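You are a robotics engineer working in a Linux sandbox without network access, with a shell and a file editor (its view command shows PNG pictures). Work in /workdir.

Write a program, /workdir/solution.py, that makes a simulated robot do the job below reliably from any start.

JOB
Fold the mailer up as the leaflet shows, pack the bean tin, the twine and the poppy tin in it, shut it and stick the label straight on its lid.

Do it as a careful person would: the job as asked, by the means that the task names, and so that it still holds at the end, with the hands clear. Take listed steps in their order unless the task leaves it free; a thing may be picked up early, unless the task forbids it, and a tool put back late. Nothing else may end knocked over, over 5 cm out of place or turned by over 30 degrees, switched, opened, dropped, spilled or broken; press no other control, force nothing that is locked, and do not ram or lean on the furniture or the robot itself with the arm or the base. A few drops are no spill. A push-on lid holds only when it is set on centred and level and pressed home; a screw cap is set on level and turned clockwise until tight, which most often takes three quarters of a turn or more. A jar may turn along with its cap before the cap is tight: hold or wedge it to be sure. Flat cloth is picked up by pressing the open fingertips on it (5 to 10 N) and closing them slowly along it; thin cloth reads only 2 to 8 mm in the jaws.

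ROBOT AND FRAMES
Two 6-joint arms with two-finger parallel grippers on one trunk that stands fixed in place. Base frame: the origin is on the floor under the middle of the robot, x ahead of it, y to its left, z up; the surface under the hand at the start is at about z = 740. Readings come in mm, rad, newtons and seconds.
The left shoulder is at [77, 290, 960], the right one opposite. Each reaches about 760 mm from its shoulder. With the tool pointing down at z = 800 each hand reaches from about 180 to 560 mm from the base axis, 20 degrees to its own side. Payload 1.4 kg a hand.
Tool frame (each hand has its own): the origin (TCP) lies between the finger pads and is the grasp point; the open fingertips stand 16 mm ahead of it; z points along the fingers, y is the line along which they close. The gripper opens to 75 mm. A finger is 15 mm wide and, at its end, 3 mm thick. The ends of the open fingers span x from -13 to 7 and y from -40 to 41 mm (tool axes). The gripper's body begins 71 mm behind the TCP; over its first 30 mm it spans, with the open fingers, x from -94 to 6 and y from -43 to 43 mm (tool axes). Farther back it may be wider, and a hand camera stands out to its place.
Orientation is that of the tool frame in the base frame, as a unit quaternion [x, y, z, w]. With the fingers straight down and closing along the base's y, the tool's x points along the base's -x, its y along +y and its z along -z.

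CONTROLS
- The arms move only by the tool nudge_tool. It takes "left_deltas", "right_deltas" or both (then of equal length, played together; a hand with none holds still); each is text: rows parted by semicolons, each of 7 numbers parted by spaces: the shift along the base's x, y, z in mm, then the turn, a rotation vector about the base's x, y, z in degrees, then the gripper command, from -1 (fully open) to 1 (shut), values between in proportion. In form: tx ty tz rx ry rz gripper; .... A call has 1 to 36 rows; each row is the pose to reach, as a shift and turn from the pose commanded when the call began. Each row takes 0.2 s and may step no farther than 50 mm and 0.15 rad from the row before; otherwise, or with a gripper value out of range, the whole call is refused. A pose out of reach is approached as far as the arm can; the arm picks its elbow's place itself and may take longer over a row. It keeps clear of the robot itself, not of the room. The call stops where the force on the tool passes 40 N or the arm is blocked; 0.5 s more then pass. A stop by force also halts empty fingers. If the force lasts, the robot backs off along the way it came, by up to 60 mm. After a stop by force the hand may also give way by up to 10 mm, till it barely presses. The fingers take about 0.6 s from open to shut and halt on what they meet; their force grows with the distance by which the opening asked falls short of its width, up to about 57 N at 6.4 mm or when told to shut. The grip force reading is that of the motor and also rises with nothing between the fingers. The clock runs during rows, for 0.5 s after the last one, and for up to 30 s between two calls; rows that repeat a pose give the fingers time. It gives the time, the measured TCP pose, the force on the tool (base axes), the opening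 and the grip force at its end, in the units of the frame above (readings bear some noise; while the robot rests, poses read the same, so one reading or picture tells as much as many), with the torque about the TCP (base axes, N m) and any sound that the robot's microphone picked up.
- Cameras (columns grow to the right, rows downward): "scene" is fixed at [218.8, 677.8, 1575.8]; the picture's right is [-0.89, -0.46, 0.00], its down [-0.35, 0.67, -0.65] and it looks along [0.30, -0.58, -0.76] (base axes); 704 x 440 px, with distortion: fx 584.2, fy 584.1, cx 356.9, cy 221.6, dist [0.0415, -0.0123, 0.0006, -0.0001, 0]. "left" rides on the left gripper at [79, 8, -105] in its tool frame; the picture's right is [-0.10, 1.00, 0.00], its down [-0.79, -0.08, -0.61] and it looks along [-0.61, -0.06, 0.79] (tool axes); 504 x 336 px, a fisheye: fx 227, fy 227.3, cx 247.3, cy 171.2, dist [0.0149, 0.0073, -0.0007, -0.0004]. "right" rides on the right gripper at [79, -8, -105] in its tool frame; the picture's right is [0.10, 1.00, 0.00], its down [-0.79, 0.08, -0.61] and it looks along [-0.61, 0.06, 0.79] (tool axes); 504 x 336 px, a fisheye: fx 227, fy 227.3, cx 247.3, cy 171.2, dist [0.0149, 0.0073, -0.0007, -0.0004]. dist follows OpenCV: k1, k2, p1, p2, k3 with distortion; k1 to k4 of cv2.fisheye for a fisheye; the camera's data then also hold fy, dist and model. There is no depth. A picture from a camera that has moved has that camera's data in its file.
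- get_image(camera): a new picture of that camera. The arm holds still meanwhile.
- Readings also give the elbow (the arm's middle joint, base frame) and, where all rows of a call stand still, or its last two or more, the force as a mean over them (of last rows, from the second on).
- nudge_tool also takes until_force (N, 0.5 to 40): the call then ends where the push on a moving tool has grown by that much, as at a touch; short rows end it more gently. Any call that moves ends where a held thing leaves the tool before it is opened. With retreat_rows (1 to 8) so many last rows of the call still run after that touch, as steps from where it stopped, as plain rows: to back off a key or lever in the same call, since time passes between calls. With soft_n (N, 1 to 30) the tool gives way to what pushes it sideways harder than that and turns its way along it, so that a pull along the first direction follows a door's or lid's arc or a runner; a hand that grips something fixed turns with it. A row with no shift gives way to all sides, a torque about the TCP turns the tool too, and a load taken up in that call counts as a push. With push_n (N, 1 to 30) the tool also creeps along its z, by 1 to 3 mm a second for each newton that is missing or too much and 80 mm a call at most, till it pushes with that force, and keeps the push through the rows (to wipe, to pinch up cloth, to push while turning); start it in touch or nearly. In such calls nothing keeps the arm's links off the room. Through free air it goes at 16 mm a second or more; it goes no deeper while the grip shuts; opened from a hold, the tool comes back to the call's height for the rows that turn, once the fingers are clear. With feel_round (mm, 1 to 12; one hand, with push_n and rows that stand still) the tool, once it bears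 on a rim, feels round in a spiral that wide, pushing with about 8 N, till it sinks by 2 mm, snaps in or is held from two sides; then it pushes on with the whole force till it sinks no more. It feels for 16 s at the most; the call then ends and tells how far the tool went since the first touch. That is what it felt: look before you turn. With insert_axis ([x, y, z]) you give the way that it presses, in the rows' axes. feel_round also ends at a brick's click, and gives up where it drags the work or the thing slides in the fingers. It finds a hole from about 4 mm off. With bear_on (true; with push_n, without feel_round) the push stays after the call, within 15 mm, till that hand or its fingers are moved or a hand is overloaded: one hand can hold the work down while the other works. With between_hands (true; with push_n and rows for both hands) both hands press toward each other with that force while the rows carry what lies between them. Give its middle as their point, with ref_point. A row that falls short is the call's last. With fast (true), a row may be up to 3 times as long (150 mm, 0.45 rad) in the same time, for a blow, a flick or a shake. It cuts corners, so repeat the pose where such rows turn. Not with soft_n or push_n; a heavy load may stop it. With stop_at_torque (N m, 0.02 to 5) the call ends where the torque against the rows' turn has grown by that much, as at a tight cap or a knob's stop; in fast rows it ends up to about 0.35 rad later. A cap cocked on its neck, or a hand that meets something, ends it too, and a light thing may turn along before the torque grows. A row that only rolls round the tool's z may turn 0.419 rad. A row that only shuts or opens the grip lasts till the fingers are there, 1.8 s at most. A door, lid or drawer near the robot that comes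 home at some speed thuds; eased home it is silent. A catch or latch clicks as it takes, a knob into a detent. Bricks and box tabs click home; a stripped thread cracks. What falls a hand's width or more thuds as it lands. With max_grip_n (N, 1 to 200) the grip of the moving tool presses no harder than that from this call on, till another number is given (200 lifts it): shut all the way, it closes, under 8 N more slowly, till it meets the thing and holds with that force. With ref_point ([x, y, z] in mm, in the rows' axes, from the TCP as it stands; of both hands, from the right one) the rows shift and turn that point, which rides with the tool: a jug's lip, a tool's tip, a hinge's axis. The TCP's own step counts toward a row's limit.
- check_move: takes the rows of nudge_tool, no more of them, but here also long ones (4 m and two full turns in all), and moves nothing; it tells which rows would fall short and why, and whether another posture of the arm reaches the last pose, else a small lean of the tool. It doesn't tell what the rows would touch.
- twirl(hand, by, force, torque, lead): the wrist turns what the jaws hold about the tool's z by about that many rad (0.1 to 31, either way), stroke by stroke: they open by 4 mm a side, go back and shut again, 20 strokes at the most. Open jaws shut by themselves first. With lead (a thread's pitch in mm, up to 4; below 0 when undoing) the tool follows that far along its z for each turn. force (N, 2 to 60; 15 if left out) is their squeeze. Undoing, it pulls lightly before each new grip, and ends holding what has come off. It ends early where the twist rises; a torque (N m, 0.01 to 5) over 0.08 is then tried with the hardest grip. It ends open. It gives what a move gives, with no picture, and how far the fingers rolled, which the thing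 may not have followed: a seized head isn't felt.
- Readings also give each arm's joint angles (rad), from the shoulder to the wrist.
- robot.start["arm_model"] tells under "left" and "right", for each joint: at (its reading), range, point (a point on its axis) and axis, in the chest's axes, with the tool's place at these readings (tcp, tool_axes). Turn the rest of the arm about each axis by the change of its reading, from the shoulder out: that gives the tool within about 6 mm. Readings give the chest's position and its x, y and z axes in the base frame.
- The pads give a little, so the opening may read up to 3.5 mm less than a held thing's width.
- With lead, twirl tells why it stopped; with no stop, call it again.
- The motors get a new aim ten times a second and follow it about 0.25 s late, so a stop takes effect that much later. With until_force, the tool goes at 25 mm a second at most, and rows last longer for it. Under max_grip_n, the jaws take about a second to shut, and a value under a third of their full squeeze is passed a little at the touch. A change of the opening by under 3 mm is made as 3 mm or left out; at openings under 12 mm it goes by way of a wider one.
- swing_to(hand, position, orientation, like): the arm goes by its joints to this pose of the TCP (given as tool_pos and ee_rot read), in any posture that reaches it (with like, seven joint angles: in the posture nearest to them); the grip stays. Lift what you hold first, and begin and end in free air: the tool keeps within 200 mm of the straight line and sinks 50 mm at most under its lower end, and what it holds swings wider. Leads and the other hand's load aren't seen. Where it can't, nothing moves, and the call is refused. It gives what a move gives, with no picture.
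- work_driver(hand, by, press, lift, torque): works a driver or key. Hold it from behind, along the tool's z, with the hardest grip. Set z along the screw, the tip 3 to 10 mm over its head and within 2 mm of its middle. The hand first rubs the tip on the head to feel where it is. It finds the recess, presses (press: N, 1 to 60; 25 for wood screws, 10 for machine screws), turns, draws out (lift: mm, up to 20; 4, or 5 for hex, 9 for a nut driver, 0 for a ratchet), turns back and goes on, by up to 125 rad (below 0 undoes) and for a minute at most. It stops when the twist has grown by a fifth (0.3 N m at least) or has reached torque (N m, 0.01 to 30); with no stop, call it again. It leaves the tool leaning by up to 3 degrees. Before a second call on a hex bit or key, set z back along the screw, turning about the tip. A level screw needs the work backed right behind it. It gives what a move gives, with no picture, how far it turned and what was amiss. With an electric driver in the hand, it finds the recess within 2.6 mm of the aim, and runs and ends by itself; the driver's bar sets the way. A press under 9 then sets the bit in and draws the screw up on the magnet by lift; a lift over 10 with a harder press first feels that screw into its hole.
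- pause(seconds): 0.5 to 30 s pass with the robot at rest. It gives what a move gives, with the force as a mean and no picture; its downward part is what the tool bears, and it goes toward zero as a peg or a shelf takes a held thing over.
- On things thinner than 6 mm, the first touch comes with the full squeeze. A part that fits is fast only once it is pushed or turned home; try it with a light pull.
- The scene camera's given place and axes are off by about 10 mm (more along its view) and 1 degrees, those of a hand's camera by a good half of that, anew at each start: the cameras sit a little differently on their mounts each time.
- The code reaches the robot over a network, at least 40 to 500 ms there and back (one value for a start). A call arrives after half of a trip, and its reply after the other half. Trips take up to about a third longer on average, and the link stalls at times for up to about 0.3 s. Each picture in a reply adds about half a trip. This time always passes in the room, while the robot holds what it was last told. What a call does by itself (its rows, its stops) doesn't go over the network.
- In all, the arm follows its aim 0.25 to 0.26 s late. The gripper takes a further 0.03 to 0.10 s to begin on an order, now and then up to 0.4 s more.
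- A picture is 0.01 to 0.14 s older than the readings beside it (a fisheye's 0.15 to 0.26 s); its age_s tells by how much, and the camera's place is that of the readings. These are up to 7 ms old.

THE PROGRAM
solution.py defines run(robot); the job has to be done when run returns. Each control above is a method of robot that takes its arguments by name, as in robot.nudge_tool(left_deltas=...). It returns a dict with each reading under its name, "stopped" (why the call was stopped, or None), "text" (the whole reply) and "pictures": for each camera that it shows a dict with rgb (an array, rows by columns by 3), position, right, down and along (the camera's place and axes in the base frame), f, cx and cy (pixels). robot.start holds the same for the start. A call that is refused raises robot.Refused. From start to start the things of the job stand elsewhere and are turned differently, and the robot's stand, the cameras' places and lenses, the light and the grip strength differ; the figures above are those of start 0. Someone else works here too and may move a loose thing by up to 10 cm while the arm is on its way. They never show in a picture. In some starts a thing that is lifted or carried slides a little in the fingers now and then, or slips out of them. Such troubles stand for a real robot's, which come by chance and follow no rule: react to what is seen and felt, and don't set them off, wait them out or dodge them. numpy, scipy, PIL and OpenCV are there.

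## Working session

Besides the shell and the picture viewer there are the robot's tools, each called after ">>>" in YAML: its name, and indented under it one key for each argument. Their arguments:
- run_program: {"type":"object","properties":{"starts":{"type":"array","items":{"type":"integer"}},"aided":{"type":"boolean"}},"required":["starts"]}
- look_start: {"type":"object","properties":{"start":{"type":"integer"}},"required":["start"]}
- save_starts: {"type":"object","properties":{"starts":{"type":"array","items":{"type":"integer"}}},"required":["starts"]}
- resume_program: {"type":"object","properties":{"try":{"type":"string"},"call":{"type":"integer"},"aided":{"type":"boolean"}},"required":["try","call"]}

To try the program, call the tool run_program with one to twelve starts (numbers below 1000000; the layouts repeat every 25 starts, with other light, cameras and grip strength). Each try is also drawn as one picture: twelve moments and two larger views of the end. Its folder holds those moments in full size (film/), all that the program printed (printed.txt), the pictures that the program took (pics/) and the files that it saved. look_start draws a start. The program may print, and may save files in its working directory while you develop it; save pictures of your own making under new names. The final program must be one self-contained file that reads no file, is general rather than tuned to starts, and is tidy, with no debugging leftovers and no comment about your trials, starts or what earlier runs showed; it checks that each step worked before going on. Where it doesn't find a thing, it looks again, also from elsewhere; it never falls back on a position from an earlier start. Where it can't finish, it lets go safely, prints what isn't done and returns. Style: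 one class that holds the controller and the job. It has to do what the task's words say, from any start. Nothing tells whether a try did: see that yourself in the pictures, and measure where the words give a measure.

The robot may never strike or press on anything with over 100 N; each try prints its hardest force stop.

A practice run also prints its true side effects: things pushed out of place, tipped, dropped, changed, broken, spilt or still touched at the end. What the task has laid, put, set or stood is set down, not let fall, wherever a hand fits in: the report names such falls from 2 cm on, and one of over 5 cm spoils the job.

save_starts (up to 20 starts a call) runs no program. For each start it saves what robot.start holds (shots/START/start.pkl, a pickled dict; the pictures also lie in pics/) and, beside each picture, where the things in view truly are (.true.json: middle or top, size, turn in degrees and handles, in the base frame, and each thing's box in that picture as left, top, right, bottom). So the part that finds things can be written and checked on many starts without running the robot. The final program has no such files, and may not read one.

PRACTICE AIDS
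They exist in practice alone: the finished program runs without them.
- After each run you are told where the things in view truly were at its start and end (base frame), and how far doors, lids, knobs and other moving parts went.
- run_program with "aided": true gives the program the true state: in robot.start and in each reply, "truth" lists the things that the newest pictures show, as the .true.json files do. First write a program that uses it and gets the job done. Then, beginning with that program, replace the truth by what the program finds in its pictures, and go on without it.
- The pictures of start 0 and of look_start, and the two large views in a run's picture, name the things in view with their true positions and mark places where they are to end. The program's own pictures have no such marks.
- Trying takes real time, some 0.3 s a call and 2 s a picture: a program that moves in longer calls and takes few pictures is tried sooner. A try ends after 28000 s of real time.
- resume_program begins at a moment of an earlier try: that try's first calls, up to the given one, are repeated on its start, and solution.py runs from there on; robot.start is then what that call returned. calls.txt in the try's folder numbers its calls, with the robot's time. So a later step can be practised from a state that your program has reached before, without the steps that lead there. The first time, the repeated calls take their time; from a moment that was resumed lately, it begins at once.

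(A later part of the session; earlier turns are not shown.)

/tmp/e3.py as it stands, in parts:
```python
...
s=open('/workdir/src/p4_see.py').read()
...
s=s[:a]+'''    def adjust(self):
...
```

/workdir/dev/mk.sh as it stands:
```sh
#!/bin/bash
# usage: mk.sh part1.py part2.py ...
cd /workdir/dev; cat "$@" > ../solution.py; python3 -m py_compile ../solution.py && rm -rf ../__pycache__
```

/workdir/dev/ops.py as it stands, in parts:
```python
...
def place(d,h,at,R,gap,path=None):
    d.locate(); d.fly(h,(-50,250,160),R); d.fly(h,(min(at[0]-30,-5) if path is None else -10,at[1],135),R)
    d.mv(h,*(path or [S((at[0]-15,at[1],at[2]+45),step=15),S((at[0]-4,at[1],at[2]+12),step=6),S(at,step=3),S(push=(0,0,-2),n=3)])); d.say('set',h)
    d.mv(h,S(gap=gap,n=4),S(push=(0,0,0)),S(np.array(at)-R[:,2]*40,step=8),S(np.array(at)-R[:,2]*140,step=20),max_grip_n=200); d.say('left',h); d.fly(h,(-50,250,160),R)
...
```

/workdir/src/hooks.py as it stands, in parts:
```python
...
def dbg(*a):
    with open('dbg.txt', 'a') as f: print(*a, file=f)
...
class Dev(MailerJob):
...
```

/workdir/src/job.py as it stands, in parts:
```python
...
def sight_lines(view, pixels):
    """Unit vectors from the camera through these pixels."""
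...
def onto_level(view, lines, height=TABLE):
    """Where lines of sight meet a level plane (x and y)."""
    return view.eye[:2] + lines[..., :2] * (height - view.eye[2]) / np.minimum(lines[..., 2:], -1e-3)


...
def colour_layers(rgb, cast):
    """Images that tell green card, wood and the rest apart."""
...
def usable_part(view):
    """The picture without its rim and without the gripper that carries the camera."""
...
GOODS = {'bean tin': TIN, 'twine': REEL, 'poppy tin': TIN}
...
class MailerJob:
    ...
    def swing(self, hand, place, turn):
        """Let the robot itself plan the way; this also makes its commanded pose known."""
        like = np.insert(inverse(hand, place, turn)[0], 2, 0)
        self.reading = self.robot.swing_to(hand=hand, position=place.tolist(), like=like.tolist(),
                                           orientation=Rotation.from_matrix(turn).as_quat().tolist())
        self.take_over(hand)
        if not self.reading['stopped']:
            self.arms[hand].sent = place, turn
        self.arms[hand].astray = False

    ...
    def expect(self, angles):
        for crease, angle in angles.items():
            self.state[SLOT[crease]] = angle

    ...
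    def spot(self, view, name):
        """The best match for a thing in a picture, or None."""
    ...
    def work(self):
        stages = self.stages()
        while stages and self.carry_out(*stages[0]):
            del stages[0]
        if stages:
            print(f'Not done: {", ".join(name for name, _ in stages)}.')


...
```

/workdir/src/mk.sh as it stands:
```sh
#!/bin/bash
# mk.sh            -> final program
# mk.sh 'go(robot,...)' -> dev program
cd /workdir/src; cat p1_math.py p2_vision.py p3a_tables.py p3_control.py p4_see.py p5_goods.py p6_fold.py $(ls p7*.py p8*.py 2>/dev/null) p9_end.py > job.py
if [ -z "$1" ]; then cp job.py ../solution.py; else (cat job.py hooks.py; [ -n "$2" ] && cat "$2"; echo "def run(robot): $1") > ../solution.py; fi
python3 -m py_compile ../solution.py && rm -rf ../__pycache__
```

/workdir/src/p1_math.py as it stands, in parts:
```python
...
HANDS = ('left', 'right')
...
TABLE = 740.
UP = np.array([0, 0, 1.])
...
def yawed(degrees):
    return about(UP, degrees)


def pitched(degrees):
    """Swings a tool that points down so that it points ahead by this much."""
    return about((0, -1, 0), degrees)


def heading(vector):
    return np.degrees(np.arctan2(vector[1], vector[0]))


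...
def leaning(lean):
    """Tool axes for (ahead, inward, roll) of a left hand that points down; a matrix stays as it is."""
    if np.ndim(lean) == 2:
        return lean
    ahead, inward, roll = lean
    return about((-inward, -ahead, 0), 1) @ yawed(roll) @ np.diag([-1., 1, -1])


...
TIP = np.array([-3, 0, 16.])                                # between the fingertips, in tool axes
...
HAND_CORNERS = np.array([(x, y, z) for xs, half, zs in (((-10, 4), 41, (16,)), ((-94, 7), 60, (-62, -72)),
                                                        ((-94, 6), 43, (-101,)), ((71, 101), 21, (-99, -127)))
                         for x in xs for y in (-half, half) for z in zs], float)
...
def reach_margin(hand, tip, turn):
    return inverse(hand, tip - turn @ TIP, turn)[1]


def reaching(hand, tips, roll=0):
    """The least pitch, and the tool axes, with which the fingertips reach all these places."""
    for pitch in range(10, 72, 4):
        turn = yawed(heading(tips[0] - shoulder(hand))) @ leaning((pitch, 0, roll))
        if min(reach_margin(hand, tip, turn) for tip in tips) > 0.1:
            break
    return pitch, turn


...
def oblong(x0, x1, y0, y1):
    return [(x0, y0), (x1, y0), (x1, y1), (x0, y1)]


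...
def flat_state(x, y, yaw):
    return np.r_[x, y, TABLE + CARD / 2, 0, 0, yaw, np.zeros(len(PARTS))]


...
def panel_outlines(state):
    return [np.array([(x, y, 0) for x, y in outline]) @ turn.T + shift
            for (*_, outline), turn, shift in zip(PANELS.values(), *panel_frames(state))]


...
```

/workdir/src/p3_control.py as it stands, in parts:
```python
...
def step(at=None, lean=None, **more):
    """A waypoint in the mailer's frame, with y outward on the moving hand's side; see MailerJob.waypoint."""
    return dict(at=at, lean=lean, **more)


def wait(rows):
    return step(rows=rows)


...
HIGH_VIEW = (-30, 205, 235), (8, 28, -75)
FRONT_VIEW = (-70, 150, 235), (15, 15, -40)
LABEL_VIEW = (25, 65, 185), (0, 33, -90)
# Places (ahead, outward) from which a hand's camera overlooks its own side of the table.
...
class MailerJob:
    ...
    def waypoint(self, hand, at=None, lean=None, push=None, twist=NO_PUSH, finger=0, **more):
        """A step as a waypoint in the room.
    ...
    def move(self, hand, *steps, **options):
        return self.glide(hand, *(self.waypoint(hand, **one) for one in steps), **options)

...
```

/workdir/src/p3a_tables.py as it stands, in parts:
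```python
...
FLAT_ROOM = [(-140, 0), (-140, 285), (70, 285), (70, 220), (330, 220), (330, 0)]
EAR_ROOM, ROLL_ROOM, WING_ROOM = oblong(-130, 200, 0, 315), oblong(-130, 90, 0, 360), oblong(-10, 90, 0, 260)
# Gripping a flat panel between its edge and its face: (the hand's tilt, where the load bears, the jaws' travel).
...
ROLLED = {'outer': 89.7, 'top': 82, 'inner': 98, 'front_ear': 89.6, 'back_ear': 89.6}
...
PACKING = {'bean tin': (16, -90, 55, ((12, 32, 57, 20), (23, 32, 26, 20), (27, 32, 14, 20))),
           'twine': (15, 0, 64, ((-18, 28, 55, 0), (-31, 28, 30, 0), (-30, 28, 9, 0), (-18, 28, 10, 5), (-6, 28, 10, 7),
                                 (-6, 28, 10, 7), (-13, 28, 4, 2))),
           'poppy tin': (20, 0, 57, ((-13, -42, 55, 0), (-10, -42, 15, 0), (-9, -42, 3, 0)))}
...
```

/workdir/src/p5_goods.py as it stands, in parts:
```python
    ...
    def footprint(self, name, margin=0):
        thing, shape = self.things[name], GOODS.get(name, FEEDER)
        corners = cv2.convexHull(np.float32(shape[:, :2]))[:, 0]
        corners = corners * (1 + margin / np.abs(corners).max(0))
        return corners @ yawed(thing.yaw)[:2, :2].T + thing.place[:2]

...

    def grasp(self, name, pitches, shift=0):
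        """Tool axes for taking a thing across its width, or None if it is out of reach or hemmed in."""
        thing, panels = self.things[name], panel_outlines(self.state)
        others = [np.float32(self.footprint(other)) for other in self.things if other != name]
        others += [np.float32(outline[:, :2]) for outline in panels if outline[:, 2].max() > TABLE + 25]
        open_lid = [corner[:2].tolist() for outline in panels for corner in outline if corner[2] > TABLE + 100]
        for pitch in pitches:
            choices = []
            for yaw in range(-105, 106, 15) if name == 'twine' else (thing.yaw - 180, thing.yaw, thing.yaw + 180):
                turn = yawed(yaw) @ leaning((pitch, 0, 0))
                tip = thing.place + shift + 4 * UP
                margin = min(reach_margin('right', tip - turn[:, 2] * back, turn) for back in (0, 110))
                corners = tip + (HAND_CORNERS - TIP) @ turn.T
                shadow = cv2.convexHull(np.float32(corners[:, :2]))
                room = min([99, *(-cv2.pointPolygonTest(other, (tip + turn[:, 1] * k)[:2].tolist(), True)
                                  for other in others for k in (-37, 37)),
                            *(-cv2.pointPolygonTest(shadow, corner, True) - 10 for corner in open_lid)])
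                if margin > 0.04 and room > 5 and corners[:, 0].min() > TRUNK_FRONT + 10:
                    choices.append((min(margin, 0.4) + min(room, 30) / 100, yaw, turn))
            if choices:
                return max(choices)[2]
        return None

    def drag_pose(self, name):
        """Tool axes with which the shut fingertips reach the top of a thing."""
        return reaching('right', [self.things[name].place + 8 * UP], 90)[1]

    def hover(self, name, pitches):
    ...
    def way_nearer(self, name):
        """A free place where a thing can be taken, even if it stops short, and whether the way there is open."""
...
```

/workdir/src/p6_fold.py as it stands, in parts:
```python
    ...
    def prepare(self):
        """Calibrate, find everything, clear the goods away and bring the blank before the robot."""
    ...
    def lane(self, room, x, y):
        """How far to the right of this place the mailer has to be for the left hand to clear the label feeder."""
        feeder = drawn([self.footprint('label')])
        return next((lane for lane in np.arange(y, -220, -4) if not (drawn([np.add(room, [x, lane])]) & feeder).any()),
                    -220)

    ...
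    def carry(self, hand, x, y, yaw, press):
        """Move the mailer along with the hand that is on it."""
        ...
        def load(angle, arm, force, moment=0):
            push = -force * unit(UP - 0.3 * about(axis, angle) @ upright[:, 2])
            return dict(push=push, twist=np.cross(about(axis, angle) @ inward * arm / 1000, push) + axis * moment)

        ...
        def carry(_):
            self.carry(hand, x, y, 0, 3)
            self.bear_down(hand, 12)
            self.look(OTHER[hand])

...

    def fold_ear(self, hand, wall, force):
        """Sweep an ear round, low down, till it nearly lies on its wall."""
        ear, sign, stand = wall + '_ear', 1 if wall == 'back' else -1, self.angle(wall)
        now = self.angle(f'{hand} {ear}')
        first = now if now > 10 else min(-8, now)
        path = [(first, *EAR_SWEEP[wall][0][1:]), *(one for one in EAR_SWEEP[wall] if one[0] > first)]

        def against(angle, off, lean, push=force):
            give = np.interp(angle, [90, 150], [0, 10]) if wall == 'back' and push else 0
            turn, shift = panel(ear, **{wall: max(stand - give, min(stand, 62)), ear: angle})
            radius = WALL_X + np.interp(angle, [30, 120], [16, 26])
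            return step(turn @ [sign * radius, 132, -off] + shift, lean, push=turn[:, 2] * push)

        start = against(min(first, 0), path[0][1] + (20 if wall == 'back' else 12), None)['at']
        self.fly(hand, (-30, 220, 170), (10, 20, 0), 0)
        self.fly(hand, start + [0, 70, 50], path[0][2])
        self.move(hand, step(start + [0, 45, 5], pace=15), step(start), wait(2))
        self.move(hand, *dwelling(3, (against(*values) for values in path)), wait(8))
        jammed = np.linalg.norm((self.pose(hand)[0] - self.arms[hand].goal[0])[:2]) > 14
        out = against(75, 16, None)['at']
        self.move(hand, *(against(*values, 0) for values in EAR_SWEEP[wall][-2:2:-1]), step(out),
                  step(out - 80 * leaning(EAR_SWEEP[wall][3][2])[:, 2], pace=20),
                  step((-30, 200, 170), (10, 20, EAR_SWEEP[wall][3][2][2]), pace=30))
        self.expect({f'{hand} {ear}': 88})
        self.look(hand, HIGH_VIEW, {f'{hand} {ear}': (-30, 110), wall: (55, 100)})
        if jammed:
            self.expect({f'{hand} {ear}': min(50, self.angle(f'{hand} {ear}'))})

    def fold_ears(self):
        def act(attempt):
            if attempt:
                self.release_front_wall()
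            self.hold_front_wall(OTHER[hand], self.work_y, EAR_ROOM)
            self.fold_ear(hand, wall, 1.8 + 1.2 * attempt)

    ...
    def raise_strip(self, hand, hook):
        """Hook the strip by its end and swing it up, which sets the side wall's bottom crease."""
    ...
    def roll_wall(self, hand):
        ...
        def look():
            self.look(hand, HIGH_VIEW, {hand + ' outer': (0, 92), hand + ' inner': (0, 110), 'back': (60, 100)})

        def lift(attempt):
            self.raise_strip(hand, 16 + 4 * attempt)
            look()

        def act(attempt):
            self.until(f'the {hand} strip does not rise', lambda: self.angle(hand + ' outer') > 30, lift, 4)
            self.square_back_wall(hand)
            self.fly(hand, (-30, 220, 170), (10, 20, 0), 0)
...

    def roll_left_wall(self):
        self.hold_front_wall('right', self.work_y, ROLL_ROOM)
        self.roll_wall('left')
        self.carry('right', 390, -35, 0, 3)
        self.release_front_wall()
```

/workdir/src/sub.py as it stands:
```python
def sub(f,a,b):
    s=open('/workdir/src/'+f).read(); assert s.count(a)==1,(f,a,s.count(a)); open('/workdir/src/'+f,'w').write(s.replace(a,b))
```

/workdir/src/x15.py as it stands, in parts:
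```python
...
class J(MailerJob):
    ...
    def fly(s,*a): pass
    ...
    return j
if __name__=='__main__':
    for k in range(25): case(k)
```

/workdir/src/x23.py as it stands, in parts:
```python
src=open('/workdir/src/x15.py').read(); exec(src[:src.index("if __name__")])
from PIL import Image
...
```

```bash
cd /workdir; cp -r src src_bak119; cd src; cat sub.py; python3 - <<'E'
exec(open('sub.py').read())
# ears
sub('p3_control.py',"LABEL_VIEW = ","EAR_VIEW = (-30, 200, 170), (10, 20, 0)     # shows a back ear that sticks out against the table\nLABEL_VIEW = ")
sub('p6_fold.py','''    def fold_ear(self, hand, wall, force):
        """Sweep an ear round, low down, till it nearly lies on its wall."""''','''    def fold_ear(self, hand, wall, attempt):
        """Pass well behind an ear and sweep it round, low down, till it nearly lies on its wall."""''')
sub('p6_fold.py',"def against(angle, off, lean, push=force):","def against(angle, off, lean, push=1.8 + 1.2 * attempt):")
sub('p6_fold.py','''        self.fly(hand, (-30, 220, 170), (10, 20, 0), 0)
        self.fly(hand, start + [0, 70, 50], path[0][2])
        self.move(hand, step(start + [0, 45, 5], pace=15), step(start), wait(2))
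''','''        behind = start + [(wall == 'back') * (16 + 5 * attempt), 0, 0]
        self.fly(hand, (-30, 220, 170), (10, 20, 0), 0)
        self.fly(hand, behind + [0, 70, 50], path[0][2])
        self.move(hand, step(behind + [0, 45, 5], pace=15), step(behind), wait(2), step(start))
''')
sub('p6_fold.py','''        self.look(hand, HIGH_VIEW, {f'{hand} {ear}': (-30, 110), wall: (55, 100)})
''','''        for stance in (EAR_VIEW, HIGH_VIEW) if wall == 'back' else (HIGH_VIEW,):
            self.look(hand, stance, {f'{hand} {ear}': (-50, 110), wall: (55, 100)})
''')
sub('p6_fold.py',"self.fold_ear(hand, wall, 1.8 + 1.2 * attempt)","self.fold_ear(hand, wall, attempt)")
sub('p6_fold.py','''        def lift(attempt):
            self.raise_strip(hand, 16 + 4 * attempt)
''','''        def lift(attempt):
            if attempt == 2:        # an ear that sticks out unseen would hold the strip down
                for wall in ('front', 'back'):
                    self.expect({f'{hand} {wall}_ear': 0})
                    self.fold_ear(hand, wall, 1)
            self.raise_strip(hand, 16 + 4 * attempt)
''')
sub('p3a_tables.py',"oblong(-130, 200, 0, 315)","oblong(-130, 220, 0, 315)")
# goods by the lid
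sub('p5_goods.py','''    def grasp(self, name, pitches, shift=0):
        """Tool axes for taking a thing across its width, or None if it is out of reach or hemmed in."""
        thing, panels = self.things[name], panel_outlines(self.state)
        others = [np.float32(self.footprint(other)) for other in self.things if other != name]
        others += [np.float32(outline[:, :2]) for outline in panels if outline[:, 2].max() > TABLE + 25]
        open_lid = [corner[:2].tolist() for outline in panels for corner in outline if corner[2] > TABLE + 100]
''','''    def lid_room(self, tip, turn):
        """How far the hand's shadow on the table stays from that of the upright lid."""
        shadow = cv2.convexHull(np.float32(tip + (HAND_CORNERS - TIP) @ turn.T)[:, :2].copy())
        return min([99, *(-cv2.pointPolygonTest(shadow, corner[:2].tolist(), True)
                          for corner in np.vstack(panel_outlines(self.state)) if corner[2] > TABLE + 100)])

    def grasp(self, name, pitches, shift=0):
        """Tool axes for taking a thing across its width, or None if it is out of reach or hemmed in."""
        thing = self.things[name]
        others = [np.float32(self.footprint(other)) for other in self.things if other != name]
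        others += [np.float32(outline[:, :2]) for outline in panel_outlines(self.state)
                   if outline[:, 2].max() > TABLE + 25]
''')
sub('p5_goods.py','''                corners = tip + (HAND_CORNERS - TIP) @ turn.T
                shadow = cv2.convexHull(np.float32(corners[:, :2]))
                room = min([99, *(-cv2.pointPolygonTest(other, (tip + turn[:, 1] * k)[:2].tolist(), True)
                                  for other in others for k in (-37, 37)),
                            *(-cv2.pointPolygonTest(shadow, corner, True) - 10 for corner in open_lid)])
                if margin''','''                corners = tip + (HAND_CORNERS - TIP) @ turn.T
                room = min([self.lid_room(tip, turn) - 10,
                            *(-cv2.pointPolygonTest(other, (tip + turn[:, 1] * k)[:2].tolist(), True)
                              for other in others for k in (-37, 37))])
                if margin''')
sub('p5_goods.py','''        """Tool axes with which the shut fingertips reach the top of a thing."""
        return reaching('right', [self.things[name].place + 8 * UP], 90)[1]
''','''        """Tool axes with which the shut fingertips reach the top of a thing, leaning away from the lid if need be."""
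        tip = self.things[name].place + 8 * UP
        return max((reaching('right', [tip], roll, inward)[1] for roll, inward in ((90, 0), (0, -15), (0, -30))),
                   key=lambda turn: min(20, self.lid_room(tip, turn)))
''')
sub('p1_math.py',"def reaching(hand, tips, roll=0):","def reaching(hand, tips, roll=0, inward=0):")
sub('p1_math.py',"@ leaning((pitch, 0, roll))","@ leaning((pitch, inward, roll))")
sub('p6_fold.py','''        self.roll_wall('left')
        self.carry('right', 390, -35, 0, 3)
''','''        self.roll_wall('left')
        self.carry('right', 390, self.packing_lane(), 0, 3)
''')
sub('p6_fold.py','''    def roll_left_wall(self):''','''    def packing_lane(self):
        """How far to the left the mailer has to stand for the right hand to get at the goods past its lid."""
        wanted = min(40, max(self.things[name].place[1] for name in GOODS) + 245)
        return max(-35, self.lane(WING_ROOM, 390, wanted))

    def roll_left_wall(self):''')
E
./mk.sh; cat > x24.py <<'E'
src=open('/workdir/src/x15.py').read(); exec(src[:src.index("if __name__")])
def folded(j,x,y,yaw=0):
    j.state=flat_state(x,y,yaw); j.locked={}
    j.expect({'front':89,'back':91,**{f'{h} {k}':v for h in HANDS for k,v in ROLLED.items()}})
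for k in range(25):
    j=load(k); j.prepare(); out=[]; y=j.packing_lane()
    for yy in (y,y-10):
        folded(j,388,yy); T=dict(j.things)
        for n in GOODS:
            g=j.grasp(n,[PACKING[n][0]])
            if g is None:
                t=j.drag_pose(n); out.append('%s NONE%s%s lid %.0f'%(n[0],j.things[n].place[:2].round(),j.way_nearer(n),j.lid_room(j.things[n].place,t)))
            else: out.append('%s%d(%.0f)'%(n[0],round(heading(g[:,2])),j.lid_room(j.things[n].place,g)))
            del j.things[n]
        j.things=T; out.append('|')
    print(k,'work_y',j.work_y,'pack y %.0f'%y,*out)
# reach
j=load(24)
for hand in HANDS:
  for y in (0,-56,-130):
    j.state=flat_state(396,y,0); o=[]
    for X in (108,124,134,142):
        o.append(min(reach_margin(hand,p['tip'],p['turn']) for p in [j.waypoint(hand,np.array(a,float),(0,45,10)) for a in ((X,108,14),(X,153,19),(X,178,64))]))
    print(hand,y,np.round(o,2).tolist())
for y in (-35,0,40):
    j.state=flat_state(390,y,0); o=[]
    for n,(pitch,yaw,gap,way) in PACKING.items():
        pts=[j.waypoint('right',np.array(at,float),pitched(tilt)@yawed(yaw)@leaning((pitch,0,0))) for *at,tilt in [(-25,way[0][1],115,way[0][3]),*way]]
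        o.append(min(reach_margin('right',p['tip'],p['turn']) for p in pts))
    print(y,np.round(o,2).tolist())
E
python3 x24.py
```

```text
def sub(f,a,b):
    s=open('/workdir/src/'+f).read(); assert s.count(a)==1,(f,a,s.count(a)); open('/workdir/src/'+f,'w').write(s.replace(a,b))
0 work_y 0 pack y -31 b0(60) t30(99) p0(99) | b0(50) t30(90) p0(99) |
1 work_y -56 pack y -35 b45(99) t-15(99) p-45(99) | b45(99) t-15(99) p-45(99) |
2 work_y -16 pack y -19 b0(68) t30(97) p11(99) | b0(59) t30(88) p11(99) |
3 work_y -40 pack y -31 b NONE[ 504. -276.](array([ 432., -264.,  740.]), np.True_) lid 65 t45(90) p-44(33) | b NONE[ 504. -276.](array([ 444., -280.,  740.]), np.True_) lid 56 t45(82) p-44(26) |
4 work_y -4 pack y -35 b-23(99) t30(99) p0(99) | b-23(99) t30(93) p0(99) |
5 work_y -56 pack y -35 b NONE[ 572. -292.](array([ 564., -260.,  740.]), np.True_) lid 52 t-15(55) p0(99) | b NONE[ 572. -292.](array([ 564., -260.,  740.]), np.True_) lid 50 t-15(45) p0(99) |
6 work_y -56 pack y -35 b0(99) t60(91) p0(99) | b0(99) t60(86) p0(99) |
7 work_y -16 pack y -21 b60(99) t30(99) p32(88) | b60(99) t30(99) p32(81) |
8 work_y -20 pack y -35 b0(99) t45(87) p0(99) | b0(99) t45(80) p0(96) |
9 work_y -56 pack y -35 b33(99) t-15(99) p0(99) | b33(99) t-15(99) p0(99) |
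10 work_y 0 pack y -31 b0(99) t75(86) p0(57) | b0(99) t75(76) p0(48) |
11 work_y 0 pack y -3 b0(99) t75(85) p0(57) | b0(99) t75(75) p0(48) |
12 work_y -56 pack y -35 b78(82) t60(99) p61(99) | b78(75) t60(99) p61(99) |
13 work_y -56 pack y -35 b0(99) t-15(99) p0(84) | b0(99) t-15(99) p0(74) |
14 work_y -64 pack y -35 b-24(79) t0(99) p0(99) | b-24(69) t0(99) p0(99) |
15 work_y -56 pack y -35 b0(99) t30(99) p-24(99) | b0(99) t30(99) p-24(99) |
16 work_y -56 pack y -35 b0(86) t-15(99) p-82(23) | b0(77) t-15(99) p-82(17) |
17 work_y 0 pack y 9 b0(99) t30(62) p0(63) | b0(99) t30(53) p0(54) |
18 work_y -48 pack y -19 b0(53) t75(73) p0(99) | b0(43) t75(71) p0(89) |
19 work_y -56 pack y -35 b NONE[ 560. -356.](array([ 424., -356.,  740.]), np.False_) lid 87 t15(85) p0(60) | b NONE[ 560. -356.](array([ 424., -356.,  740.]), np.False_) lid 79 t15(76) p0(50) |
20 work_y -56 pack y -35 b0(82) t30(99) p0(99) | b0(72) t30(99) p0(99) |
21 work_y -56 pack y -35 b NONE[ 572. -292.](array([ 572., -260.,  740.]), np.True_) lid 52 t-15(48) p0(99) | b NONE[ 572. -292.](array([ 572., -260.,  740.]), np.True_) lid 50 t-15(38) p0(99) |
22 work_y -12 pack y -35 b55(99) t75(99) p0(99) | b55(99) t75(92) p0(99) |
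23 work_y -56 pack y -35 b0(99) t45(99) p0(84) | b0(99) t45(99) p0(74) |
24 work_y -48 pack y -35 b0(99) t60(91) p0(97) | b0(99) t60(83) p0(88) |
left 0 [0.48, 0.32, 0.22, 0.14]
left -56 [0.55, 0.39, 0.29, 0.21]
left -130 [0.42, 0.26, 0.17, 0.09]
right 0 [0.48, 0.32, 0.22, 0.14]
right -56 [0.35, 0.2, 0.1, 0.02]
right -130 [0.05, -0.14, -0.14, -0.22]
-35 [0.95, 0.76, 0.74]
0 [1.07, 0.7, 0.66]
40 [1.07, 0.63, 0.51]
```

```bash
cd /workdir/src; cat > x25.py <<'E'
src=open('/workdir/src/x24.py').read(); exec(src[:src.index("for k in range(25)")])
from PIL import Image
j=load(3)
def mk(n):
    d='/workdir/runs/119_start5003/pics/'; cam=json.load(open(d+n+'.json')); rgb=np.array(Image.open(d+n+'.png').convert('RGB'))
    v=Record(camera='right',lens={k:cam[k] for k in ('model','dist','f','fy','cx','cy')}); vars(v).update(colour_layers(rgb,0)); v.usable=usable_part(v)
    v.eye=np.array(cam['position']); v.axes=np.column_stack([cam[k] for k in ('right','down','along')]); return v
folded(j,390,-35)
for n in ('517_right','519_right','529_right','531_right','538_right'):
    v=mk(n); print(n,*[(k[0],f.place[:2].round(),round(f.yaw)) for k in GOODS for f in [j.spot(v,k)] if f])
v=mk('517_right'); print('wing tip / box corner', onto_level(v,sight_lines(v,np.array([[380.,78],[408,122]]))))
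for k in (3,5,19,21):
    j=load(k); print(k,{n:(j.things[n].place[:2].round(),round(j.things[n].yaw)) for n in GOODS}); j.prepare(); print('  ',j.table,{n:(j.things[n].place[:2].round(),round(j.things[n].yaw)) for n in GOODS},j.log)
E
python3 x25.py
```

```text
517_right ('b', array([ 519., -220.]), 12) ('t', array([ 510., -360.]), -22) ('p', array([ 569., -320.]), -43)
519_right ('b', array([ 521., -212.]), 14) ('t', array([ 505., -330.]), -27) ('p', array([ 563., -297.]), 19)
529_right ('b', array([ 514., -231.]), 9) ('t', array([ 506., -356.]), 51) ('p', array([ 563., -318.]), -42)
531_right ('b', array([ 520., -223.]), 17) ('t', array([ 507., -339.]), -12) ('p', array([ 568., -304.]), -33)
538_right ('b', array([ 426., -329.]), 16) ('t', array([ 506., -356.]), 13) ('p', array([ 564., -317.]), -43)
wing tip / box corner [[ 452.8 -139.4]
 [ 499.7  -62.2]]
3 {'bean tin': (array([ 364., -285.]), 19), 'twine': (array([ 456., -355.]), 100), 'poppy tin': (array([ 564., -319.]), -44)}
   namespace(near=204, right=-384, far=678) {'bean tin': (array([ 504., -276.]), 0), 'twine': (array([ 500., -340.]), 0), 'poppy tin': (array([ 564., -319.]), -44)} []
5 {'bean tin': (array([ 409., -267.]), -84), 'twine': (array([ 505., -284.]), -120), 'poppy tin': (array([ 306., -339.]), 155)}
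   namespace(near=204, right=-400, far=714) {'bean tin': (array([ 572., -292.]), 0), 'twine': (array([ 500., -304.]), 0), 'poppy tin': (array([ 560., -356.]), 0)} ['p [ 306. -339.]>[ 412. -352.]']
19 {'bean tin': (array([ 282., -161.]), -88), 'twine': (array([ 335., -242.]), -174), 'poppy tin': (array([ 593., -210.]), -148)}
   namespace(near=210, right=-400, far=720) {'bean tin': (array([ 560., -356.]), 0), 'twine': (array([ 560., -292.]), 0), 'poppy tin': (array([ 500., -304.]), 0)} []
21 {'bean tin': (array([ 588., -286.]), -35), 'twine': (array([ 419., -289.]), 66), 'poppy tin': (array([ 624., -130.]), 136)}
   namespace(near=260, right=-400, far=770) {'bean tin': (array([ 572., -292.]), 0), 'twine': (array([ 504., -296.]), 0), 'poppy tin': (array([ 560., -356.]), 0)} ['p [ 624. -130.]>[ 492. -276.]']
```

```bash
cd /workdir/src; python3 - <<'E'
exec(open('sub.py').read())
sub('p6_fold.py',"for name in GOODS) + 245)","for name in GOODS) + 250)")
E
cat > /tmp/ex.py <<'E'
def probe(d):
    d.detail=('fold_ear','draw_nearer'); d.quiet=('prise','clear_away')
    if abs(d.reading['left_tool_pos'][0]-308.1)<0.15 and abs(d.reading['left_tool_pos'][1]-122.4)<0.15:
        dbg('SPECIAL: left back ear skipped, two lifts skipped')
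        fe=Dev.fold_ear; rs=Dev.raise_strip; n={'ear':0,'lift':0}
        def fold_ear2(s,hand,wall,attempt):
            if (hand,wall)==('left','back') and not n['ear']:
                n['ear']=1; s.expect({'left back_ear':88}); return
            fe(s,hand,wall,attempt)
        def raise_strip2(s,hand,hook):
            if hand=='left' and n['lift']<2: n['lift']+=1; return
            rs(s,hand,hook)
        Dev.fold_ear=fold_ear2; Dev.raise_strip=raise_strip2
    d.work()
E
./mk.sh "go(robot,extra=probe,until=$(( $(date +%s) + 4200 )))" /tmp/ex.py; awk 'length>120' job.py | wc -l
```

```text
0
```

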